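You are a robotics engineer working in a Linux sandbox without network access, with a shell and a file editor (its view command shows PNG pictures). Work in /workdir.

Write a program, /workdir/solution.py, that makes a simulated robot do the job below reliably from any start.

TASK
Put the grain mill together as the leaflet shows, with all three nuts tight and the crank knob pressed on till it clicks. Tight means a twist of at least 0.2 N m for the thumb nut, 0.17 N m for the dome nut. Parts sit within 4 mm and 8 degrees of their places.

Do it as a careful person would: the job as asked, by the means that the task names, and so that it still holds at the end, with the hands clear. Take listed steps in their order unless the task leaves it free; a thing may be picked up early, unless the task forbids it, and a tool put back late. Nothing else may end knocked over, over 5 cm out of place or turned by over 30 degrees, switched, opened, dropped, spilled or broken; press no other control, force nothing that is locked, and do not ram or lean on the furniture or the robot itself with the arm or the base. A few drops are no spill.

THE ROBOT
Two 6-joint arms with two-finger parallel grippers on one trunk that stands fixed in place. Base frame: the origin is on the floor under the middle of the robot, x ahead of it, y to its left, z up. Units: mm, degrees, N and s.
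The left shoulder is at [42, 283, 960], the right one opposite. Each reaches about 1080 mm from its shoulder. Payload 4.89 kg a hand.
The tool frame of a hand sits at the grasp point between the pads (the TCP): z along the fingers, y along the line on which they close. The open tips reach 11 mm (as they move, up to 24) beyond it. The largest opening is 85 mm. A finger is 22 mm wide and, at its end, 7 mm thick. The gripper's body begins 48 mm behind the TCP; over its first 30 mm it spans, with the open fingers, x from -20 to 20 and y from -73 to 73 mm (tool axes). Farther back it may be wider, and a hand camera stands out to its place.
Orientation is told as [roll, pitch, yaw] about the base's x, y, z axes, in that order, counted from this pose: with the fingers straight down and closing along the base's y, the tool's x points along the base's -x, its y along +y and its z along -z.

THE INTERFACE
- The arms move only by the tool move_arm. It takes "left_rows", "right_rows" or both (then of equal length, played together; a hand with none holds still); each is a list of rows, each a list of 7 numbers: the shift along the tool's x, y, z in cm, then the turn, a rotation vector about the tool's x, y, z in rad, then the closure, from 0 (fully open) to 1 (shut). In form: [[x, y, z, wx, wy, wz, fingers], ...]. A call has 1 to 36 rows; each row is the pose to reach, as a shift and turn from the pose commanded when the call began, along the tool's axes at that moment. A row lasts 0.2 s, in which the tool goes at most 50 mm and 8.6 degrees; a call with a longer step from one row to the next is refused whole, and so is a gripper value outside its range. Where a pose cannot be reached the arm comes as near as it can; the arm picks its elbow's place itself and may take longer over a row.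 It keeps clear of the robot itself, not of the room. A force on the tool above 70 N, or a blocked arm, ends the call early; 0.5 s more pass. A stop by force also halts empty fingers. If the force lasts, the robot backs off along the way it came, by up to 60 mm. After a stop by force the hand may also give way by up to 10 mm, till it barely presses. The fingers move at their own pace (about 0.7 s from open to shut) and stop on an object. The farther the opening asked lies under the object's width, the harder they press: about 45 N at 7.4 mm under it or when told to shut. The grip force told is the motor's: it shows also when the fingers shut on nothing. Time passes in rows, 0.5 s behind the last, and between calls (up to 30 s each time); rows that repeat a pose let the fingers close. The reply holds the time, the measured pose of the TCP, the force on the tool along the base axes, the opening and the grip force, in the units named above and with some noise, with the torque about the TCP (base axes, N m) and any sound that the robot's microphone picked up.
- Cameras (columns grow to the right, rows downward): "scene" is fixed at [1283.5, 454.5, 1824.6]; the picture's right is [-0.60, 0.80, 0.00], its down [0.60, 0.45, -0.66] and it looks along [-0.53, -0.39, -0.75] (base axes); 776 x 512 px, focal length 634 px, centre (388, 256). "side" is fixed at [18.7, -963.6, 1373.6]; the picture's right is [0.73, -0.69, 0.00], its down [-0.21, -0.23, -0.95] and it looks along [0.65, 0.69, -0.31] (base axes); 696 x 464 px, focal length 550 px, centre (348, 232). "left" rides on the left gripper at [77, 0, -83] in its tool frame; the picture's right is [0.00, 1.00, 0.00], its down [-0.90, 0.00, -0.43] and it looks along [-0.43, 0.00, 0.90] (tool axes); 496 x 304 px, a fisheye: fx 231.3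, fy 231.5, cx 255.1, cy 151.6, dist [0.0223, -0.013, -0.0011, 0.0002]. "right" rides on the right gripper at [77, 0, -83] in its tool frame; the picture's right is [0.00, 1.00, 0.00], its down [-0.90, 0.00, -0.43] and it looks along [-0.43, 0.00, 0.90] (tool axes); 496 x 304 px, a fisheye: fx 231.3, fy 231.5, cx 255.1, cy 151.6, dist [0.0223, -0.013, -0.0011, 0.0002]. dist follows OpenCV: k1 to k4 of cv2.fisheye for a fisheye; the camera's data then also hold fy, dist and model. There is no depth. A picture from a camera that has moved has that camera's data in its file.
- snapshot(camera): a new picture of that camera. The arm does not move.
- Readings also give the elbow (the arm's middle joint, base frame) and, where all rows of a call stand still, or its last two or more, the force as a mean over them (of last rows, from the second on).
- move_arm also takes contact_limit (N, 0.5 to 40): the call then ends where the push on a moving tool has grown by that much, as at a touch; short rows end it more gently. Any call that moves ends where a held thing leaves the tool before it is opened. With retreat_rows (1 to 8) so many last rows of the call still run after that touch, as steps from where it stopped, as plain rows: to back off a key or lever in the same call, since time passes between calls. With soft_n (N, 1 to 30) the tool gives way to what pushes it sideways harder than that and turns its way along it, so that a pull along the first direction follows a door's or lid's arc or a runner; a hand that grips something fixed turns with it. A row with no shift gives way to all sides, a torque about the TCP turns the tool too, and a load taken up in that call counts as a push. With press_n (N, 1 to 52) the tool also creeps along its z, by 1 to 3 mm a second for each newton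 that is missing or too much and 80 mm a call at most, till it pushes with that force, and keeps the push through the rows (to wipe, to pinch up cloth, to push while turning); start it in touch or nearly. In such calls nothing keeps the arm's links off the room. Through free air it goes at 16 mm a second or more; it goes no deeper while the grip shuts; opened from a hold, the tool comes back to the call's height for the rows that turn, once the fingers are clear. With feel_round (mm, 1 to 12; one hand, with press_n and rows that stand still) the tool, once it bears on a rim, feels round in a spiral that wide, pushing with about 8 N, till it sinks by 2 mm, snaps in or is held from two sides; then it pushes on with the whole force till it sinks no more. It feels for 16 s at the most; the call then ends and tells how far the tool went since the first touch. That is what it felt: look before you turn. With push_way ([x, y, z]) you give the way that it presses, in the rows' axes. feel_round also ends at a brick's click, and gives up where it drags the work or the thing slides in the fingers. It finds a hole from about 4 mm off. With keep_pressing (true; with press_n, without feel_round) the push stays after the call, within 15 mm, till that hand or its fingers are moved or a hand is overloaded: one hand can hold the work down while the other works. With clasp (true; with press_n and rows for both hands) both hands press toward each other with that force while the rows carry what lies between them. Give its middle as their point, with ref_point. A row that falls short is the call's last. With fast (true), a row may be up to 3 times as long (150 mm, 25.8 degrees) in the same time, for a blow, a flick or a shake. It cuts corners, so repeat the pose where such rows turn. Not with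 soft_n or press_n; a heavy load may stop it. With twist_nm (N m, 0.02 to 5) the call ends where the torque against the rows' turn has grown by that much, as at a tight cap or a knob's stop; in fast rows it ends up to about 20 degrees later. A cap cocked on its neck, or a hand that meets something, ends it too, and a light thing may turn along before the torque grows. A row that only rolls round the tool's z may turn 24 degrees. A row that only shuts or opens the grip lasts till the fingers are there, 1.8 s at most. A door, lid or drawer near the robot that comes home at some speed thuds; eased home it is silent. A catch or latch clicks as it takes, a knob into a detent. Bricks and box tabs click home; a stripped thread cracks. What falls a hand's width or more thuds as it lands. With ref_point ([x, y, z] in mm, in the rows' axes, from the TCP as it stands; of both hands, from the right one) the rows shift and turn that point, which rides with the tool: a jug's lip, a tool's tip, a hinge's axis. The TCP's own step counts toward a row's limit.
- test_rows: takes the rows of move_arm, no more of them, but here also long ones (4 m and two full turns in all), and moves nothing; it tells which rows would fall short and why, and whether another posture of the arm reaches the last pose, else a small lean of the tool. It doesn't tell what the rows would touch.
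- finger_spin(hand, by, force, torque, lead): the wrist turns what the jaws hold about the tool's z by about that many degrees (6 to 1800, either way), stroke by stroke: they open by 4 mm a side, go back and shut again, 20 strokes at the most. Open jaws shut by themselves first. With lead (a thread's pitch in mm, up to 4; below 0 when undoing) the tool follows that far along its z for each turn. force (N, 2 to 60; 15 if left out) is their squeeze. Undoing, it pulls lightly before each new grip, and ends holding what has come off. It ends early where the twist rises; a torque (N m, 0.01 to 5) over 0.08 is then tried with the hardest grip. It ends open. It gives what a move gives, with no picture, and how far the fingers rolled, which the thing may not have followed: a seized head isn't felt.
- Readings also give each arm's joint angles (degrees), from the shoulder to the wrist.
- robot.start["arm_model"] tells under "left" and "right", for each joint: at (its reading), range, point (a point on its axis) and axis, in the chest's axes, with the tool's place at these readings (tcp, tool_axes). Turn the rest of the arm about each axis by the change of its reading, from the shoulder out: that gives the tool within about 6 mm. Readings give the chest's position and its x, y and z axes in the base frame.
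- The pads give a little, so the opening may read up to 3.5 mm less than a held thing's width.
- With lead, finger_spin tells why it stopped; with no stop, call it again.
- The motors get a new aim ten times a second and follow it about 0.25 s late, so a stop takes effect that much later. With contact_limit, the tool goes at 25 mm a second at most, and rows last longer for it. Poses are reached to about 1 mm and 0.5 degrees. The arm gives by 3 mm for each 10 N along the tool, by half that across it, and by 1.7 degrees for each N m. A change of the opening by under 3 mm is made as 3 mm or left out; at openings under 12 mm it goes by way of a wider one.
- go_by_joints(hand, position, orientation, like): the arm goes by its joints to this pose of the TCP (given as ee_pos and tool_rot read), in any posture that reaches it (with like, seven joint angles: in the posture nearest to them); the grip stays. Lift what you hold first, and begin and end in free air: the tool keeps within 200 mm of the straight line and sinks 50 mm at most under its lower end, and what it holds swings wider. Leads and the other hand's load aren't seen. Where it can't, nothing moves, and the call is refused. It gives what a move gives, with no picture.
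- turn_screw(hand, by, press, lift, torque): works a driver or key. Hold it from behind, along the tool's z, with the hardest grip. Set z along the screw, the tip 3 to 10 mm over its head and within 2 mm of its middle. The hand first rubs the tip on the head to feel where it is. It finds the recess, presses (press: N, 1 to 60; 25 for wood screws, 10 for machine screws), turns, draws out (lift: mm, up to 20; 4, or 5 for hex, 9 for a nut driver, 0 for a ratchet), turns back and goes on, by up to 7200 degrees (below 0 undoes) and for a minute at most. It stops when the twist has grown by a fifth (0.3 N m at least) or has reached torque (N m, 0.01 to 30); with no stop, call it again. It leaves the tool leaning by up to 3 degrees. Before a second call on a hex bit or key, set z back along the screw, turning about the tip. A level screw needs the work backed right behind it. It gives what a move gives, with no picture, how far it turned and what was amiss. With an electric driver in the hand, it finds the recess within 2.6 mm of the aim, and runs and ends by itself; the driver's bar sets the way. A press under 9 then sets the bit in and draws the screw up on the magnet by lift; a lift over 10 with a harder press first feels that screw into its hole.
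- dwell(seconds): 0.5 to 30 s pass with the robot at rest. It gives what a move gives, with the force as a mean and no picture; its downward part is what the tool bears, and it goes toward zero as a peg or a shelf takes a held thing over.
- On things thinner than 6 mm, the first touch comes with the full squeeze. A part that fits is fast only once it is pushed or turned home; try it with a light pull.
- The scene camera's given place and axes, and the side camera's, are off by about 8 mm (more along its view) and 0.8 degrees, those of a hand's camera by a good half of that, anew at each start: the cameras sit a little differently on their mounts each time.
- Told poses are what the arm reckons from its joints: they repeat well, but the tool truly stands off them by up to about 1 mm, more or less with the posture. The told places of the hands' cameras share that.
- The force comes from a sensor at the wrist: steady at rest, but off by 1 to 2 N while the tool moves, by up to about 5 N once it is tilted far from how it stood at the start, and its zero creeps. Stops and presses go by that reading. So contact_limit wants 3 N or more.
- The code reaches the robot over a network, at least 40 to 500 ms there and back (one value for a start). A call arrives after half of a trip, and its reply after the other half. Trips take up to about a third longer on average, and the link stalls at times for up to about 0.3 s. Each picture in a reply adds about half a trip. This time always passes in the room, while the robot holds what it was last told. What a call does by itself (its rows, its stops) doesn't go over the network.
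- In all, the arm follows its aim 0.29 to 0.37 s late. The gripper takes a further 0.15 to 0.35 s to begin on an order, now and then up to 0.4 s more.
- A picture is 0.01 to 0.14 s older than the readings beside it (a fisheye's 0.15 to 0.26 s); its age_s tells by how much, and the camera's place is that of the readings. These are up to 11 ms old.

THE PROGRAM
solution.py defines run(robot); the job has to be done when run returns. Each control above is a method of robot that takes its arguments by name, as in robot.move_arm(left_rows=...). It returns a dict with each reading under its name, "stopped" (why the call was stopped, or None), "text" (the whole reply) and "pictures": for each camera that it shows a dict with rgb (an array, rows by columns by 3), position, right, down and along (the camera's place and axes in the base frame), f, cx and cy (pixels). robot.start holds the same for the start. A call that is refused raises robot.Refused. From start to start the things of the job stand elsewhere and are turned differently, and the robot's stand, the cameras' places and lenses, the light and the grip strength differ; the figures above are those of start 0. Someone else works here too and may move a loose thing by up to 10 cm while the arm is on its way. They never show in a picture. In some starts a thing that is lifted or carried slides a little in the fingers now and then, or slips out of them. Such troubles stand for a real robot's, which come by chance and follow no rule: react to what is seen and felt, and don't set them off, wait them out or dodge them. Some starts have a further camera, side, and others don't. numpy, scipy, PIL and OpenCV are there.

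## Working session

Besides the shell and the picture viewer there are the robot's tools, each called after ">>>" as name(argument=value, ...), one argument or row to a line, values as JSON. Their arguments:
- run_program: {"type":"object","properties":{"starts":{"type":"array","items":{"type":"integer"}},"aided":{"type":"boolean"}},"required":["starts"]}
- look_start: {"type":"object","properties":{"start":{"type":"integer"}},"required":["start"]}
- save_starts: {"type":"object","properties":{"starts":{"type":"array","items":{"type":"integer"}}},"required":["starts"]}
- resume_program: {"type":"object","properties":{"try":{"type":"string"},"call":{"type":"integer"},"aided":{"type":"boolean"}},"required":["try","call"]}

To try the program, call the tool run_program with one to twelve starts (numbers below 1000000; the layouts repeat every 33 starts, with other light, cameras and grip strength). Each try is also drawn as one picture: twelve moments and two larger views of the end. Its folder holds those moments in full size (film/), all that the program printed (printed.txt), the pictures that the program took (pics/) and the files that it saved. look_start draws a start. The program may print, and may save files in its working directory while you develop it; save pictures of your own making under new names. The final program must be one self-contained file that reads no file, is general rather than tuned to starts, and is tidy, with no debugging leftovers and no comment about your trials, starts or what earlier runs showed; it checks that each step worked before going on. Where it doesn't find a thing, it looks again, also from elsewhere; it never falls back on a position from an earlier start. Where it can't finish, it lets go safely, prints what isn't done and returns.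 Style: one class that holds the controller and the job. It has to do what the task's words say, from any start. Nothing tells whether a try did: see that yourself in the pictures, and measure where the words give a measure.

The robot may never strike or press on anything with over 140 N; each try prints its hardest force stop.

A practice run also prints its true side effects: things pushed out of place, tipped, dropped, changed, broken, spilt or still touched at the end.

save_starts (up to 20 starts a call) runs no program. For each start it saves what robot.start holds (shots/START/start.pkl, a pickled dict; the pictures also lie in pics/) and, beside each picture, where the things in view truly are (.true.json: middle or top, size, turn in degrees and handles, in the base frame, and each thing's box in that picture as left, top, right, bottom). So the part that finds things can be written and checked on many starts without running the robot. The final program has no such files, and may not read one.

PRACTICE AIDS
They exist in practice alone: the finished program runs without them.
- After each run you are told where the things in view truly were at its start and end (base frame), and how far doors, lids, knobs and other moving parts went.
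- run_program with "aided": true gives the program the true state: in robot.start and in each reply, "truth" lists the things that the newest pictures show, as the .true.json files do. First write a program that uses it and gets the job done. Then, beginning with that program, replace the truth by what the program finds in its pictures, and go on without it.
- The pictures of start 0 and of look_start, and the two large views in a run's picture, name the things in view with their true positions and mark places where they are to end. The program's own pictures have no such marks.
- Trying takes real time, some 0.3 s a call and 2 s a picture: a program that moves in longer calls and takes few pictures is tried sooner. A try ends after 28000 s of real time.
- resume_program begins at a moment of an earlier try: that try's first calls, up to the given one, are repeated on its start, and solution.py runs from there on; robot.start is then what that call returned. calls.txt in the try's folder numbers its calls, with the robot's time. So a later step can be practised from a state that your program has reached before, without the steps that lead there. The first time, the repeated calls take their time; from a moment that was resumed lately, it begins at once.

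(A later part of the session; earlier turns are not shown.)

```bash
cd /workdir; ls runs/; ls runs/019*/ | head -20; for r in 013 014 015 018 019 020; do echo == $r; tail -12 runs/$r*/printed.txt | cut -c1-190; done
```

```text
004_start0
005_start0
006_start1
006_start11
006_start12
006_start18
006_start2
006_start32
007_start0
007_start15
007_start2
007_start32
008_start9
009_start9
010_start9
011_start9
012_start9
013_start9
014_start9
015_start9
016_start9
017_start9
018_start9
019_start9
020_start9
021_start9
022_start9
023_start0
023_start2
024_start33
024_start36
024_start45
024_start51
025_start34
025_start35
025_start37
025_start38
025_start39
025_start40
025_start41
025_start42
025_start43
025_start44
025_start46
025_start47
026_start48
026_start49
026_start50
026_start52
026_start53
026_start54
026_start55
026_start57
026_start58
026_start60
026_start61
026_start62
calls.txt
film
film.png
log.pkl
pics
printed.txt
solution.py
trace.pkl
== 013
 447.9 q7 1.5 z 1130.8 F [-0.2, -1.0, 0.3] Mz 0.08 op 26.0 21.2 
 449.7 q7 5.5 z 1130.8 F [0.5, 0.3, 0.3] Mz 0.09 op 26.0 21.0 
 451.4 q7 9.4 z 1130.8 F [-0.7, 0.4, -0.5] Mz 0.11 op 26.0 21.0 
 453.2 q7 13.6 z 1130.8 F [0.7, 0.2, -0.1] Mz 0.11 op 26.0 21.1 
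 454.9 q7 17.5 z 1130.7 F [-0.4, 0.2, -0.4] Mz 0.09 op 26.0 20.5 
 456.7 q7 21.7 z 1130.7 F [-0.1, 0.4, 0.2] Mz 0.09 op 26.0 21.4 
  truth first thumb nut ([-4.0, -63.0, 192.0], [185.0, 200.0], -27.0, 0)
  truth second thumb nut ([-44.0, -310.0, 15.0], [8.0, 23.0], -90.0, 0)
more 459.6 q7 61.5 z 1130.7 F [-0.2, 0.5, 0.0] Mz 0.09 op 26.0 20.6 
  truth first thumb nut ([-4.0, -63.0, 192.0], [185.0, 200.0], -30.0, 0)
  truth second thumb nut ([-44.0, -310.0, 15.0], [8.0, 23.0], -90.0, 0)
open 461.2 q7 62.1 z 1130.8 F [-0.4, 0.0, 0.1] Mz -0.03 op 40.5 0.0 
== 014
   nuts [(-10.0, 185.0)] [('body', -93.0, [668.0, -83.0])]
fast q7 -51.6 z 216.1 F [0.6, 0.3, -0.2] Mz 0.16 op 26.0 20.9  
   nuts [(-20.0, 185.0)] [('body', -93.0, [668.0, -83.0])]
dwell q7 -51.4 z 216.2 F [0.4, 0.8, -0.1] Mz 0.03 op 26.0 20.7  
push q7 -51.4 z 216.1 F [0.5, 0.4, 2.5] Mz 0.02 op 26.0 20.8  
push q7 -51.4 z 216.1 F [-0.4, 0.3, 6.8] Mz 0.01 op 26.0 20.9  
push q7 -51.4 z 216.1 F [-0.3, 0.3, 8.3] Mz -0.02 op 26.0 20.8  
open q7 -51.4 z 216.1 F [-0.1, 0.0, 0.0] Mz -0.03 op 39.6 0.0  
spin60 q7 148.5 z 216.1 F [-0.2, -0.1, -0.2] Mz 0.0 op 39.6 0.0  fingers rolled: 200.0 | strokes: 2
   nuts [(-38.0, 185.0)] [('body', -93.0, [668.0, -84.0])]
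spin60 q7 -11.9 z 216.5 F [-0.5, 0.0, 0.1] Mz -0.03 op 39.6 0.0  fingers rolled: 200.0 | strokes: 3
   nuts [(-50.0, 185.0)] [('body', -94.0, [668.0, -84.0])]
== 015
touch q7 -110.3 z 223.5 F [-0.4, 0.1, 1.2] Mz -0.03 op 12.3 0.1 STOP 11 (r 
press20 q7 -110.3 z 223.3 F [-0.3, -0.6, 19.4] Mz -0.01 op 12.3 0.0  
roll q7 -70.5 z 223.3 F [4.2, 4.1, 20.2] Mz 0.1 op 13.6 0.9  
   nuts [(-35.0, 185.0)] [('body', -93.0, [668.0, -83.0])]
press35 q7 -70.3 z 223.1 F [2.7, 3.4, 34.4] Mz 0.04 op 14.1 1.9  
roll q7 -30.9 z 223.3 F [13.2, 5.1, 35.5] Mz 0.21 op 14.3 1.8  
   nuts [(-47.0, 185.0)] [('body', -93.0, [668.0, -83.0])]
press50 q7 -30.6 z 223.2 F [11.9, 5.5, 49.3] Mz 0.07 op 14.7 3.4  
roll q7 9.0 z 223.1 F [19.5, -3.4, 49.6] Mz 0.31 op 15.2 4.0  
   nuts [(-59.0, 185.0)] [('body', -94.0, [668.0, -83.0])]
up q7 9.5 z 223.5 F [1.0, -0.5, 0.5] Mz -0.01 op 12.8 0.3 STOP 4 (right hand): the held thing left the tool; the commanded pose is now the measured one 
   nuts [(-59.0, 185.0)] [('body', -94.0, [667.0, -84.0])]
== 018
   L [1.9 1.5 1. ]
   nuts [(-59.0, 185.0), (119.0, 185.0), (57.0, 223.0)] [('body', -95.0, [668.0, -83.0]), ('crank', 117.0, [646.0, -43.0])]
hard q7 -30.1 z 248.4 F [-1.3, 0.3, 0.4] Mz 0.15 op 24.0 20.9  
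   L [1.9 1.5 0.8]
   nuts [(-59.0, 185.0), (119.0, 185.0), (55.0, 223.0)] [('body', -95.0, [668.0, -83.0]), ('crank', 117.0, [646.0, -43.0])]
hard q7 -30.4 z 248.1 F [-1.9, 0.6, 0.4] Mz 0.13 op 24.0 21.1  
   L [1.8 1.3 1.2]
   nuts [(-59.0, 185.0), (119.0, 185.0), (54.0, 223.0)] [('body', -95.0, [667.0, -83.0]), ('crank', 117.0, [646.0, -42.0])]
hard q7 -30.3 z 248.6 F [-2.1, 0.3, 0.7] Mz 0.14 op 24.0 21.0  
   L [1.8 0.9 1.9]
   nuts [(-59.0, 185.0), (119.0, 185.0), (54.0, 223.0)] [('body', -95.0, [667.0, -83.0]), ('crank', 117.0, [646.0, -43.0])]
  cp end 308
== 019
   nuts [(-59.0, 185.0), (119.0, 185.0), (45.0, 223.0)] [('body', -95.0, [667.0, -83.0]), ('crank', 117.0, [646.0, -42.0])]
13 12.8 242.6 True
17 17.2 240.8 True
  press q7 -80.0 z 263.9 F [-0.5, 0.4, 46.0] Mz -0.02 op 18.0 20.8  
  roll q7 -42.2 z 267.4 F [-0.4, 0.3, 9.2] Mz -0.06 op 10.3 7.6 STOP 10 (r 
   L [ 0.5  1.8 -0.2]
   nuts [(-59.0, 185.0), (119.0, 185.0), (9.0, 223.0)] [('body', -95.0, [667.0, -83.0]), ('crank', 118.0, [647.0, -42.0])]
21 20.9 240.2 True
  press q7 -42.3 z 259.5 F [-2.0, -2.3, 46.2] Mz 0.0 op 22.9 20.9  
  roll q7 -35.9 z 260.0 F [-1.2, -0.8, 4.9] Mz -0.03 op 22.4 19.4 STOP 3 (ri 
   L [ 0.3  1.1 -1.1]
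   nuts [(-59.0, 185.0), (119.0, 185.0), (3.0, 223.0)] [('body', -95.0, [667.0, -83.0]), ('crank', 119.0, [647.0, -42.0])]
== 020
press8 q7 0.8 z 293.0 F [-0.3, -1.0, 6.8] Mz -0.03 op 0.0 14.9  
press14 q7 0.8 z 292.2 F [0.5, -0.6, 12.3] Mz -0.03 op 0.0 15.0  
press22 q7 0.8 z 291.4 F [-0.3, -2.4, 22.2] Mz -0.01 op 0.0 15.0  heard: snap
press32 q7 0.8 z 291.0 F [-0.4, -2.9, 31.5] Mz 0.0 op 0.0 15.1  
{'name': 'crank knob', 'centre': [660.0, -175.0, 1161.0], 'size': [30.0, 30.0, 47.0], 'yaw': -80.0, 'tilt': 1, 'foot_top_z': [1137.0, 1185.0]} 1 [667.0, -83.0, 1013.0]
  cp knobdone 361
tray left lean 0 score -15.2 cpu 0.0
   op 5.3 19.2
{'name': 'flour tray', 'centre': [674.0, 96.0, 971.0], 'size': [112.0, 153.0, 46.0], 'yaw': 178.0, 'tilt': 0, 'foot_top_z': [947.0, 994.0]}
{'name': 'flour tray', 'centre': [507.0, -70.0, 949.0], 'size': [112.0, 153.0, 46.0], 'yaw': -95.0, 'tilt': 0, 'foot_top_z': [926.0, 973.0]} [516.37650324 -69.39590497 926.5       ]
  cp tray 369
#370 t1016 in [-147.1, 13.7, 11.0] F [0.0, 1.4, -1.4] M [-0.04, -0.03, 0.07] op 4.8 19.2 STOP 7 (left hand): the  
```

```bash
cd /workdir; ls; ls src; wc -l src/*; cat mk.sh; cat src/a_geom.py
```

```text
base.py
boards0.pkl
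boards1.pkl
cal006.pkl
cal007.pkl
calib.py
cam.py
cams0.pkl
cols.pkl
cols.py
ds.py
dv.py
exp1.py
exp2.py
exp3.py
exp4.py
found0.pkl
found1.pkl
mk.sh
mkviews.py
mont.py
o0.txt
o1.txt
pics
runs
shots
solution.py
src
start0
t.py
tab.py
tc.py
tr.py
truth0.pkl
ts.py
tune.py
v.png
v1.png
vf.py
views
vw.py
a_geom.py
b_parts.py
c_see.py
c_shape.py
d_fit.py
d_search.py
e_motion.py
f_look.py
x_dev.py
y_data.py
y_exp.py
y_servo.py
  215 src/a_geom.py
  131 src/b_parts.py
  145 src/c_see.py
  203 src/c_shape.py
   75 src/d_fit.py
  274 src/d_search.py
  247 src/e_motion.py
  240 src/f_look.py
  124 src/x_dev.py
   24 src/y_data.py
   33 src/y_exp.py
   20 src/y_servo.py
 1731 total
#!/bin/bash
cd /workdir/src && cat a_geom.py b_parts.py $(ls c_*.py d_*.py 2>/dev/null) e_motion.py $(ls f_*.py g_*.py h_*.py 2>/dev/null) x_dev.py ${1:-y_exp.py} > ../solution.py && cd .. && python3 -c "import solution"
"""Assembles the hand grain mill with two arms, seeing through the hand cameras."""
from itertools import product
from types import SimpleNamespace as Record

import cv2
import numpy as np
from scipy.optimize import least_squares, linear_sum_assignment
from scipy.spatial.transform import Rotation

# Units: mm, N, degrees. A pose is a pair (position, rotation matrix).
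COUNTER = 915.0
MAT = COUNTER + 8
SIDE = {"left": 1, "right": -1}
OTHER = {"left": "right", "right": "left"}
UP = np.array([0.0, 0.0, 1.0])
DOWN = np.diag([-1.0, 1.0, -1.0])
FULL_OPENING = 85.3
ARM_SPAN = 812.0


# ---------------------------------------------------------------- geometry

def vec(*values):
    return np.array(values, float)


def unit(v):
    return v / np.maximum(np.linalg.norm(v, axis=-1, keepdims=True), 1e-9)


def turn(vector):
    """Rotation matrices of rotation vectors given in degrees."""
    vector = np.asarray(vector, float)
    flat = Rotation.from_rotvec(vector.reshape(-1, 3), degrees=True).as_matrix()
    return flat.reshape(vector.shape + (3,))


def turn_of(matrix):
    return Rotation.from_matrix(matrix).as_rotvec(degrees=True)


def rot_y(angle):
    return turn(np.multiply.outer(angle, [0, 1, 0]))


def rot_z(angle):
    return turn(np.multiply.outer(angle, UP))


def wrap(angle, period=360):
    return (angle + period / 2) % period - period / 2


def apply(matrix, v):
    return np.einsum("...ij,...j->...i", matrix, v)


def compose(a, b):
    return a[0] + apply(a[1], b[0]), a[1] @ b[1]


def inverse(pose):
    back = np.swapaxes(pose[1], -1, -2)
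    return -apply(back, pose[0]), back


def raised(pose, height):
    return pose[0] + np.multiply.outer(height, UP), pose[1]


def carried(pose, points):
    """Points of a frame in the frame's parent; both may be stacks."""
    return pose[0][..., None, :] + points @ np.swapaxes(pose[1], -1, -2)


def slant(matrix):
    """Angle between a frame's z and the vertical, upward."""
    return np.degrees(np.arccos(np.clip(matrix[..., 2, 2], -1, 1)))


def angle_between(a, b):
    return np.degrees(np.arccos(np.clip((unit(a) * unit(b)).sum(-1), -1, 1)))


def split_turn(matrix):
    """Splits a rotation into a yaw, followed by a tilt (a level rotation vector)."""
    tilt = unit(np.cross(UP, matrix[:, 2])) * slant(matrix)
    rest = turn(-tilt) @ matrix
    return np.degrees(np.arctan2(rest[1, 0], rest[0, 0])), tilt


def yaw_of(matrix):
    return split_turn(matrix)[0]


def levelled(pose):
    """The same pose of a round thing, spun about its own z till its y is level."""
    x, y, _ = pose[1][:, 2]
    return pose[0], rot_z(np.degrees(np.arctan2(y, x))) @ rot_y(slant(pose[1]))


def spun(poses, spins):
    """A stack of the poses, each spun about its own z by each of the angles."""
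    return (np.repeat([pose[0] for pose in poses], len(spins), 0), np.vstack([pose[1] @ rot_z(spins) for pose in poses]))


def placed(x=0.0, y=0.0, z=0.0, yaw=0.0):
    return vec(x, y, z), rot_z(yaw)


def point_of(pose, point):
    return pose[0] + pose[1] @ np.asarray(point, float)


def circle(radius, height, count):
    angle = np.arange(count) * 2 * np.pi / count
    return np.column_stack([radius * np.cos(angle), radius * np.sin(angle), np.full(count, float(height))])


# ---------------------------------------------------------------- the arms

def arm_posture(hand, pose):
    """Inverse kinematics: how far the arm is stretched, its wrist's angles and joints' places."""
    side, (position, matrix) = SIDE[hand], pose
    shoulder = vec(60, 420 * side, 960)
    along = matrix[..., 2]
    wrist = position - 242 * along
    x, y = np.moveaxis((wrist - shoulder)[..., :2], -1, 0)
    heading = np.arctan2(y, x) + side * np.arcsin(np.minimum(133.3 / np.hypot(x, y), 1))
    normal = np.stack([-np.sin(heading), np.cos(heading), 0 * heading], -1)
    link = unit(np.cross(along, normal))
    inner = wrist - 100 * link
    forearm = inner + 133.3 * side * normal
    roll = np.arctan2(-side * (link * matrix[..., 1]).sum(-1), -(link * matrix[..., 0]).sum(-1))
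    return Record(span=np.linalg.norm(forearm - shoulder, axis=-1), roll=np.degrees(roll),
                  skew=np.degrees(np.arcsin(np.clip((along * normal).sum(-1), -1, 1))),
                  pitch=np.degrees(np.arcsin(link[..., 2])),
                  joints=np.stack([wrist, inner, forearm], -2))


def reach_margin(hand, pose):
    """Room, in about mm, between a tool pose and the arm's limits; below zero it is out of reach."""
    arm = arm_posture(hand, pose)
    return np.min([ARM_SPAN - arm.span, arm.span - 330, 2 * (170 - abs(arm.roll)),
                   2 * (66 - abs(arm.skew)), 2 * (arm.pitch + 55)], axis=0)


def nearer_hand(point):
    return "left" if point[1] > 0 else "right"


def tip_reach(opening):
    """How far the fingertips stand beyond the TCP."""
    return np.sqrt(57.15 ** 2 - (opening / 2 - 5.6) ** 2) - 32.5


def gripper_balls(opening):
    """The gripper as balls (x, y, z, radius) in the tool frame; the first twelve are the fingertips."""
    half, tip = opening / 2, tip_reach(opening)
    swing = 0.585 - np.arcsin((half - 5.6) / 57.15)
    corner = vec(30.6 + 32 * np.cos(swing), -83.4 + 32 * np.sin(swing))
    side = [(x, half + 3.5, tip - z, 3.5) for x in (-8, 0, 8) for z in (3.2, 9)]
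    tips = len(side)
    side += [(x, half + 5.3, tip - z, 5.3) for x in (-6, 6) for z in (16, 24, 32)]
    side += [(x, half + 14, tip - 42, 8) for x in (-6, 6)]
    side += [(x, y, z, 6) for x in (-13.5, 13.5) for y, z in np.linspace((12.7, -77), (half + 7, tip - 44), 6)]
    side += [(x, y, z, 9) for x in (-5, 5) for y, z in np.linspace((half + 24, tip - 52), corner, 4)]
    side += [(x, y, -54, 6) for x in (-14, 14) for y in (6, 18)]
    side += [(0, y, -z, 20) for y in (8, 22) for z in (68, 85, 100)]
    side = np.array(side, float)
    mirror = side * [1, -1, 1, 1]
    body = [(0, 0, -z, 43) for z in (128, 155, 185, 215)]
    body += [(-40, 0, -97, 21), (-40, 0, -112, 21), (83, 0, -100, 27), (55, 0, -118, 15)]
    return np.vstack([side[:tips], mirror[:tips], side[tips:], mirror[tips:], body])


def hand_balls(hand, pose, balls):
    """Centres and radii of the tool's balls and the wrist's housings at these tool poses."""
    centres = np.concatenate([carried(pose, balls[:, :3]), arm_posture(hand, pose).joints], -2)
    return centres, np.append(balls[:, 3], [58, 58, 58])


# ---------------------------------------------------------------- obstacles

def block(centre, top, half=(0, 0), yaw=0, radius=0, hollow=0):
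    """An upright prism that is solid below its top: a box, a disc or a ring."""
    ring, wall = ((radius + hollow) / 2, (radius - hollow) / 2) if hollow else (0, radius)
    return [centre[0], centre[1], np.radians(yaw), half[0], half[1], ring, wall, top]


COUNTER_BLOCK = block((700, 0), COUNTER, half=(2000, 2000), radius=5)


def block_offsets(blocks, centres):
    """For each point and block, the level distance to the block and the height over its top."""
    x, y, yaw, half_x, half_y, ring, wall, top = np.asarray(blocks, np.float32).T
    centres = centres.astype(np.float32)
    dx, dy = centres[..., :1] - x, centres[..., 1:2] - y
    u = np.maximum(abs(dx * np.cos(yaw) + dy * np.sin(yaw)) - half_x, 0)
    v = np.maximum(abs(dy * np.cos(yaw) - dx * np.sin(yaw)) - half_y, 0)
    return abs(np.sqrt(u * u + v * v) - ring) - wall, centres[..., 2:] - top


def gaps(blocks, centres, radii):
    """Each ball's distance to the nearest block."""
    aside, above = block_offsets(blocks, centres)
    outside = np.sqrt(np.maximum(aside, 0) ** 2 + np.maximum(above, 0) ** 2)
    return (outside + np.minimum(np.maximum(aside, above), 0)).min(-1) - radii


def lift_needed(blocks, centres, radii):
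    """How far a set of balls must rise (or may sink) to clear all blocks."""
    aside, above = block_offsets(blocks, centres)
    room = radii[:, None] ** 2 - np.maximum(aside, 0) ** 2
    return np.where(room > 0, np.sqrt(np.maximum(room, 0)) - above, -1e4).max((-2, -1))
```

```bash
cd /workdir; cat src/b_parts.py
```

```text
# ---------------------------------------------------------------- the parts
# A part's frame has its origin under its middle, z up as it sits in the mill.

def side_grips(width, floors, leans, rim=-9, walls=(0,), shift=0.0, along=(0,), yaws=(0,), cost=0.0):
    """Grips across a part, or on its wall, with the pads' lowest corner at one of the floors.

    What stands round the seat reaches up to rim, so from a lower grip the part has to drop home.
    A shift toward the hand keeps the pads off the ground where the part lies on its side."""
    grips = []
    for (rank, floor), lean, wall, x, yaw in product(enumerate(floors), leans, walls, along, yaws):
        matrix = rot_z(yaw) @ rot_y(lean) @ DOWN
        focus = rot_z(yaw) @ vec(shift * np.sign(lean), wall, floor + 11 * (abs(matrix[2, 0]) + abs(matrix[2, 2])))
        grips.append(Record(pose=(focus + rot_z(yaws[0])[:, 0] * x - matrix[:, 2] * (tip_reach(width) - 11), matrix),
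                            drop=max(rim + 1.5 - floor, 0), cost=cost + abs(lean) / 15 + 2 * rank + shift / 2))
    return grips


def round_kind(radius, height, width, grips, hollow=0, play=14, reversible=False):
    size = min(radius / 2, 6)
    rings = [circle(radius - size, z, int(radius / size * 3)) for z in (size, height - size)]
    balls = np.column_stack([np.vstack(rings), np.full(2 * len(rings[0]), size * 1.2)])
    return Record(width=width, play=play, grips=grips, spins=np.arange(0.0, 360, 15), balls=balls, height=height,
                  solids=[box((0, 0, 0), (0, 0, height), radius, hollow)], round=True, reversible=reversible)


def box(low, high, radius=0, hollow=0):
    low, high = vec(*low), vec(*high)
    return Record(centre=(low + high) / 2, half=(high - low) / 2, radius=radius, hollow=hollow)


def boxy_kind(solids, width, grips, spins, play=14):
    balls = []
    for solid in solids:
        axes = [np.linspace(-half, half, int(half / 10) + 2) if half else [0] for half in solid.half]
        points = np.stack(np.meshgrid(*axes), -1).reshape(-1, 3)
        balls += [(*(solid.centre + point), solid.radius + 1) for point in points]
    return Record(width=width, play=play, grips=grips, spins=vec(*spins), balls=np.array(balls), solids=solids,
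                  height=max(solid.centre[2] + solid.half[2] for solid in solids), round=False, reversible=False)


def part_blocks(kind, pose):
    blocks = []
    for solid in kind.solids:
        centre, axis = carried(pose, solid.centre[None])[0], pose[1][:, 2]
        top = centre[2] + abs(pose[1][2]) @ solid.half + solid.radius * np.linalg.norm(axis[:2])
        along = pose[1][:, 0] if solid.half[0] else axis
        yaw = np.degrees(np.arctan2(along[1], along[0]))
        half = abs(rot_z(-yaw) @ pose[1])[:2] @ solid.half
        if solid.radius and abs(axis[2]) < 0.5:
            blocks.append(block(centre, top, half + vec(abs(axis[2]), 1) * solid.radius, yaw))
        else:
            blocks.append(block(centre, top, half, yaw, solid.radius, solid.hollow))
    return blocks


POST = 62.0
LEANS = (0, -15, 15, -25, 30, 45, 60)
STEEP = (45, -45, 60, 35)
KINDS = {
    "body": boxy_kind([box((-72, -72, 0), (72, 72, 75), 3)] + [box((x, 0, 75), (x, 0, 197), 4) for x in (-POST, POST)],
                      8, [], [0]),
    "bed stone": round_kind(35, 20, 70, side_grips(70, [4, 9], LEANS), play=15),
    "spring": round_kind(12, 20, 23, side_grips(23, [10], LEANS, 20) + side_grips(23, [6], STEEP, 20, shift=5.5),
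                         reversible=True),
    "runner stone": round_kind(35, 22, 70, side_grips(70, [4, 9], LEANS), play=15),
    "spindle": boxy_kind([box((0, 0, 0), (0, 0, 177), 5.5)], 10, side_grips(10, [128], (0, -30, 30, -45, 45, 60)),
                         (0, 90, 180, 270), play=24),
    "feed cone": round_kind(15, 22, 30, side_grips(30, [2], (-20, -25, -30, 30, 45, 60)) + side_grips(30, [1], STEEP, shift=3)),
    "casing": round_kind(50, 50, 10, side_grips(10, [41], (-45, -30, 30, 45, 60), 42, (-45, 45)), 40, play=14),
    "hopper": round_kind(54, 57, 5, side_grips(5, [47], (-45, -30, -20, 20, 30, 45), walls=(-53, 53)), 50, play=12),
    "bridge": boxy_kind([box((-62, 0, 0), (62, 0, 10), 13)], 26,
                        side_grips(26, [1.5], (0, -15, 15), along=(-31, 31), yaws=(0, 180))
                        + side_grips(26, [-2, 1], (-45, -30, 30, 45), along=(-15, 0, 15), yaws=(0, 180)), (0, 180)),
    "thumb nut": round_kind(13, 15, 25.5, side_grips(25.5, [3, 0], LEANS) + side_grips(25.5, [0], STEEP, shift=4.5)),
    "bushing": round_kind(12, 19, 23, side_grips(23, [9], LEANS, 9) + side_grips(23, [4.5], STEEP, 9, shift=5.5)),
    "collar": round_kind(10, 20, 19.5, side_grips(19.5, [4, 9], LEANS) + side_grips(19.5, [2], STEEP, shift=7),
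                         reversible=True),
    "crank": boxy_kind([box((-45, 0, 0), (45, 0, 8), 11), box((45, 0, 8), (45, 0, 30), 4)], 22,
                       side_grips(22, [-1.5, 1], (0, -15, 15, -30, 30, -45, 45), along=(-15, 0), yaws=(0, 180)), (0,)),
    "dome nut": round_kind(12, 21, 23.5, side_grips(23.5, [3, 0], LEANS) + side_grips(23.5, [-1], STEEP, shift=5.5)),
    "knob": round_kind(15, 47, 30, side_grips(30, [23], LEANS) + side_grips(30, [20], STEEP, shift=3)),
    "tray": boxy_kind([box((-48, -46.5, 0), (48, 76.5, 40)), box((-56, -56.5, 0), (56, -46.5, 46)),
                       box((0, -69, 0), (0, -60, 31), 8)], 5,
                      side_grips(5, [11], (0, -15, 15, -30, 30), walls=(-45.6, 45.6), along=(-12,), yaws=(90, -90)),
                      (0,), play=20),
}
PART_KINDS = {name: name for name in KINDS if name != "thumb nut"}
PART_KINDS.update({"first thumb nut": "thumb nut", "second thumb nut": "thumb nut"})

# What else stands there: its place from the small board's middle, and the room that it takes up.
FIXTURES = {
    "small board": Record(place=vec(0, 0, 0), solids=[
        box((-88, -103, 0), (88, 103, 8), 12), box((-25, -38, 0), (-25, -38, 20), 4),
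        box((-43, 27, 0), (-39, 102, 18), 3), box((32, 27, 0), (36, 102, 18), 3)]),
    "long board": Record(place=vec(10, 570, 0), solids=[
        box((-88, -218, 0), (88, 218, 8), 12), box((45, -70, 0), (75, -40, 38))]),
    "scale": Record(place=vec(140, 5, 0), solids=[
        box((13, -69, 0), (200, 69, 21), 15), box((24, -53, 0), (24, -53, 30), 12),
        box((6, 415, 0), (260, 900, 48)), box((35, 260, 0), (260, 900, 150))]),
    "sponge": Record(place=vec(180, 185, 0), solids=[box((-48, -33, 0), (48, 33, 34))]),
    "leaflet": Record(place=vec(12, -121, 0), solids=[
        box((back - 4, -432, 0), (200, 5, 1.54 * back + 16)) for back in range(0, 170, 10)]),
}


def step(name, on, seat, gates, mouth=None, around=40, then=None):
    """A step of the leaflet: the part goes to a seat on another, through narrow places at these heights over it."""
    return Record(name=name, on=on, seat=placed(*seat), gates=gates, around=around, then=then,
                  mouth=vec(*mouth or (0, 0, KINDS[on].height)))


STEPS = [
    step("bed stone", "body", (0, 0, 75), (6,), (0, 0, 75), 110),
    step("spring", "bed stone", (0, 0, 0), (20,)),
    step("runner stone", "body", (0, 0, 95), (6,), (0, 0, 75), 110),
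    step("spindle", "runner stone", (0, 0, -37), (59, 18)),
    step("feed cone", "spindle", (0, 0, 59), (118, 104, 96)),
    step("casing", "body", (0, 0, 75), (42,), (0, 0, 75), 110),
    step("hopper", "casing", (0, 0, 43), (18, 7), around=55),
    step("bridge", "body", (0, 0, 175), (60, 22), around=75),
    step("first thumb nut", "body", (POST, 0, 192.5), (4.5,), (POST, 0, 197)),
    step("second thumb nut", "body", (-POST, 0, 192.5), (4.5,), (-POST, 0, 197)),
    step("bushing", "spindle", (0, 0, 118), (59, 45, 37, 9)),
    step("collar", "spindle", (0, 0, 137), (40, 26, 18)),
    step("crank", "spindle", (0, 0, 157), (20, 6)),
    step("dome nut", "spindle", (0, 0, 171.3), (5.7,)),
    step("knob", "crank", (45, 0, 10), (20,), (45, 0, 30)),
    step("tray", "body", (0, -28.5, 10), (6,), (0, -75, 40), 90),
]
```

```bash
cd /workdir; cat src/e_motion.py
```

```text
class Trouble(Exception):
    """A step did not work out."""


PARKED = {hand: (vec(430, 430 * side, 1180), DOWN) for hand, side in SIDE.items()}


class MillJob:
    """Controls the arms and works through the leaflet."""

    def __init__(self, robot):
        self.robot = robot
        self.state = robot.start
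        self.closure = {hand: float(np.clip(1 - self.opening(hand) / FULL_OPENING, 0, 1)) for hand in SIDE}
        self.aim = {hand: self.pose(hand) for hand in SIDE}
        self.aim_age = {hand: 1 for hand in SIDE}
        self.held = {hand: None for hand in SIDE}
        self.told_mount = {hand: compose(inverse(self.pose(hand)), told_eye(robot.start["pictures"][hand])) for hand in SIDE}
        self.mount = {}
        self.parts = {name: Record(name=name, kind=KINDS[kind], look=LOOKS[kind], shape=SHAPES[kind], pose=None, seat=None,
                                   views=[]) for name, kind in PART_KINDS.items()}
        self.body = self.parts["body"]
        self.fixtures = {}

    # ------------------------------------------------------------ readings and moves

    def command(self, control, **arguments):
        """Makes a call and tells why it was stopped; a held part that is gone is trouble."""
        self.state = getattr(self.robot, control)(**arguments)
        for hand, hold in self.held.items():
            if hold and self.opening(hand) < hold.width - min(hold.width / 2, 9):
                hold.part.pose, hold.part.views = compose(self.pose(hand), hold.pose), []
                self.held[hand] = None
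                for each in SIDE:
                    self.track_aim(each)
                raise Trouble(f"the {hold.part.name} slipped out of the fingers")
        return self.state["stopped"]

    def pose(self, hand):
        angles = self.state[hand + "_tool_rot"]
        return vec(*self.state[hand + "_ee_pos"]), Rotation.from_euler("xyz", angles, degrees=True).as_matrix() @ DOWN

    def opening(self, hand):
        return self.state[hand + "_opening"]

    def force(self, hand):
        return vec(*self.state[hand + "_force"])

    def track_aim(self, hand, aim=None):
        """Keeps the pose that a hand is told to hold, from which its next rows count.

        The joints stick a little, so the readings scatter round that pose and are averaged into it."""
        position, matrix = self.pose(hand)
        if aim is None or self.miss(hand, aim) > 3:
            self.aim[hand], self.aim_age[hand] = (position, matrix), 1
            return False
        self.aim_age[hand] = min(self.aim_age[hand] + 1, 5)
        gain = 1 / self.aim_age[hand]
        self.aim[hand] = aim[0] + gain * (position - aim[0]), aim[1] @ turn(gain * turn_of(aim[1].T @ matrix))
        return True

    def play(self, paths, **options):
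        """Sends each hand along its stack of poses, a row for each; tells why it was stopped."""
        done, total = 0, len(next(iter(paths.values()))[0])
        while done < total:
            rows = {}
            for hand, (positions, matrices) in paths.items():
                shift, matrix = compose(inverse(self.aim[hand]), (positions[done:done + 36], matrices[done:done + 36]))
                rows[hand] = np.column_stack([shift / 10, np.radians(turn_of(matrix)),
                                              np.full(len(shift), self.closure[hand])])
            if any(np.linalg.norm(row[0, :3]) > 4.95 or np.linalg.norm(row[0, 3:6]) > 0.149 for row in rows.values()):
                return "fell short"
            wide = np.max([np.linalg.norm(row[:, 3:6], axis=1) for row in rows.values()], axis=0) > 2.9
            count = int(wide.argmax()) if wide.any() else len(wide)
            stopped = self.command("move_arm", **{hand + "_rows": row[:count].tolist() for hand, row in rows.items()},
                                   **options)
            done += count
            for hand, (positions, matrices) in paths.items():
                last = done - 1
                if stopped:
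                    last = np.linalg.norm(positions - self.pose(hand)[0], axis=1).argmin()
                    way = unit(positions[-1] - self.aim[hand][0])
                    self.track_aim(hand, (positions[last] + way * (way @ (self.pose(hand)[0] - positions[last])),
                                          matrices[last]))
                else:
                    self.track_aim(hand, (positions[last], matrices[last]))
            if stopped:
                return stopped
        return None

    @staticmethod
    def paced(ways, rest):
        """Turns ways (positions, matrices, mm per row) into rows that start and end gently."""
        clocks = {}
        for hand, (positions, matrices, pace) in ways.items():
            angles = np.linalg.norm(turn_of(np.swapaxes(matrices[:-1], 1, 2) @ matrices[1:]), axis=1)
            costs = np.maximum(np.linalg.norm(np.diff(positions, axis=0), axis=1) / pace, angles / 7.5)
            clocks[hand] = np.append(0, np.cumsum(costs + 1e-6))
        longest = max(clock[-1] for clock in clocks.values())
        if longest < 1:
            speeds = [1] + [0] * rest
        else:
            speeds = [0.5] + [1] * int(np.ceil(longest - 1.2)) + [0.5, 0.2] + [0] * rest
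        share = np.cumsum(speeds) / np.sum(speeds)
        paths = {}
        for hand, (positions, matrices, _) in ways.items():
            place = np.interp(share * clocks[hand][-1], clocks[hand], np.arange(len(positions)))
            index = np.minimum(place.astype(int), len(positions) - 2)
            part = (place - index)[:, None]
            step = turn_of(np.swapaxes(matrices[index], 1, 2) @ matrices[index + 1])
            paths[hand] = (positions[index] + part * (positions[index + 1] - positions[index]),
                           matrices[index] @ turn(part * step))
        return paths

    def glide(self, goals, pace=25.0, rest=1, **options):
        """Moves the hands on straight lines, at pace mm per row."""
        ways = {hand: (np.array([self.aim[hand][0], goal[0]]), np.array([self.aim[hand][1], goal[1]]), pace)
                for hand, goal in goals.items()}
        return self.play(self.paced(ways, rest), **options)

    def shift(self, hand, by, pace=25.0, **options):
        position, matrix = self.aim[hand]
        return self.glide({hand: (position + by, matrix)}, pace, **options)

    def miss(self, hand, goal):
        position, matrix = self.pose(hand)
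        return np.linalg.norm(position - goal[0]) + np.linalg.norm(turn_of(matrix.T @ goal[1]))

    def settle(self, hand, goal):
        """Takes out what a long move leaves between a hand and its goal."""
        if self.miss(hand, goal) > 1.4:
            self.glide({hand: goal}, 10)

    def set_jaws(self, hand, opening):
        self.closure[hand] = float(np.clip(1 - opening / FULL_OPENING, 0, 1))
        self.command("move_arm", **{hand + "_rows": [[0] * 6 + [self.closure[hand]]] * 2})

    # ------------------------------------------------------------ free travel

    def blocks(self, without=()):
        """Everything that stands in the hands' way."""
        held = [hold.part.name for hold in self.held.values() if hold]
        blocks = [COUNTER_BLOCK] + [each for name, pose in self.fixtures.items() for each in part_blocks(FIXTURES[name], pose)]
        for part in self.parts.values():
            if part.pose is not None and part.name not in held and part.name not in without:
                blocks += part_blocks(part.kind, part.pose)
        return np.array(blocks)

    def tool_balls(self, hand):
        """The gripper as it is now, and what it holds."""
        hold = self.held[hand]
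        balls = gripper_balls(np.clip(self.opening(hand), 0, FULL_OPENING))
        if hold:
            return np.vstack([balls, np.column_stack([carried(hold.pose, hold.part.kind.balls[:, :3]),
                                                      hold.part.kind.balls[:, 3]])])
        return np.vstack([balls, gripper_balls(FULL_OPENING * (1 - self.closure[hand]))])

    def route(self, hand, goal):
        """A way to the goal over everything between, upright at both ends; None if out of reach."""
        start = self.aim[hand]
        (yaw, tilt), (end_yaw, end_tilt) = split_turn(start[1] @ DOWN), split_turn(goal[1] @ DOWN)
        blocks, balls = self.blocks(), self.tool_balls(hand)
        length = np.linalg.norm((goal[0] - start[0])[:2])
        for spin in sorted(wrap(end_yaw - yaw) + vec(0, 360, -360), key=abs):
            effort = length + 2 * abs(spin) + 2 * np.linalg.norm(end_tilt - tilt)
            share = np.linspace(0, 1, int(effort / 10) + 2)
            matrices = turn(tilt + np.outer(share, end_tilt - tilt)) @ rot_z(yaw + share * spin) @ DOWN
            positions = start[0] + np.outer(share, goal[0] - start[0])
            roll = arm_posture(hand, (positions, matrices)).roll
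            if abs(np.diff(roll)).max() > 90:
                continue
            centres, radii = hand_balls(hand, (positions, matrices), balls)
            for margin in (28, 18, 10, 5):
                heights = positions[:, 2] + np.maximum(lift_needed(blocks, centres, radii + margin), 0)
                heights = (heights - effort * abs(share[:, None] - share)).max(1)
                heights = np.minimum(np.maximum.accumulate(heights), np.maximum.accumulate(heights[::-1])[::-1])
                way = np.column_stack([positions[:, :2], heights])
                if reach_margin(hand, (way, matrices)).min() > -3:
                    pace = np.concatenate([[22], np.full(len(share) - 1, 42 if margin > 15 else 20), [22]])
                    return np.vstack([start[0], way, goal[0]]), np.concatenate([[start[1]], matrices, [goal[1]]]), pace
        return None

    def travel(self, goals, rest=1):
        """Brings the hands to their goals through free air."""
        for _ in range(3):
            ways = {hand: self.route(hand, goal) for hand, goal in goals.items()}
            if any(way is None for way in ways.values()):
                raise Trouble("no free way to a pose")
            stopped = self.play(self.paced(ways, rest))
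            if stopped and stopped != "fell short":
                raise Trouble("stopped on the way: " + stopped)
            if all(self.miss(hand, goal) < 9 for hand, goal in goals.items()):
                return
        raise Trouble("a pose was not reached")

    def park(self, hand):
        if self.miss(hand, PARKED[hand]) > 30:
            self.travel({hand: PARKED[hand]}, rest=0)

    # ------------------------------------------------------------ planning grips

    def room(self, hand, poses, openings, blocks):
        """Least distance between the gripper and the blocks; the tips may come 4 mm nearer."""
        balls = [gripper_balls(opening) for opening in openings]
        for ball in balls:
            ball[:12, 3] -= 4
        centres, radii = hand_balls(hand, poses, np.vstack(balls))
        blocks = blocks[block_offsets(blocks, poses[0].mean(0))[0] < 330]
        return np.concatenate([gaps(blocks, centres[k:k + 64], radii).min(-1) for k in range(0, len(centres), 64)])

    def rate(self, hand, poses, openings, blocks, rise, allowed=True):
        """Scores tool poses by the room round the gripper and the reach up to rise over them."""
        reach = np.minimum(reach_margin(hand, poses), reach_margin(hand, raised(poses, rise)))
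        score = np.full(len(reach), -np.inf)
        fine = (reach > 0) & allowed
        if fine.any():
            room = self.room(hand, (poses[0][fine], poses[1][fine]), openings, blocks)
            score[fine] = np.where(room > 2, 7 - 60 / np.clip(room, 1, 12) - 120 / np.minimum(reach[fine] + 10, 60), -np.inf)
        return score

    def plan_grip(self, part, seats, rise):
        """The best hand and grip to take a part from where it lies to one of the seats."""
        kind, best = part.kind, None
        blocks = self.blocks(without=[part.name])
        pose = levelled(part.pose) if kind.round else part.pose
        poses = [pose, compose(pose, (kind.height * UP, DOWN))] if kind.reversible else [pose]
        starts, goals = spun(poses, kind.spins), spun(seats, kind.spins)
        for grip, hand, play in product(sorted(kind.grips, key=lambda grip: grip.cost), SIDE, (kind.play, 8)):
            cost = grip.cost + (kind.play - play) / 2
            if best and best.score > -cost:
                continue
            takes, puts = compose(starts, grip.pose), compose(raised(goals, grip.drop), grip.pose)
            slope, tilt = abs(takes[1][:, 2, 1]), slant(takes[1] @ DOWN)
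            take = self.rate(hand, takes, (kind.width, kind.width + play), blocks, 60, (slope < 0.27) & (tilt < 70))
            if take.max() == -np.inf:
                continue
            put = self.rate(hand, puts, (kind.width, kind.width + 8), blocks, rise)
            roll = arm_posture(hand, takes).roll[:, None], arm_posture(hand, puts).roll
            score = ((take - (tilt / 40) ** 2 - (slope / 0.12) ** 2)[:, None] + put - cost
                     - (abs(roll[0] - roll[1]) + abs(roll[0]) / 2) / 120)
            i, j = np.unravel_index(score.argmax(), score.shape)
            if score[i, j] > (best.score if best else -np.inf):
                best = Record(score=score[i, j], hand=hand, grip=grip, play=play, start=(starts[0][i], starts[1][i]),
                              goal=(goals[0][j], goals[1][j]))
        return best
```

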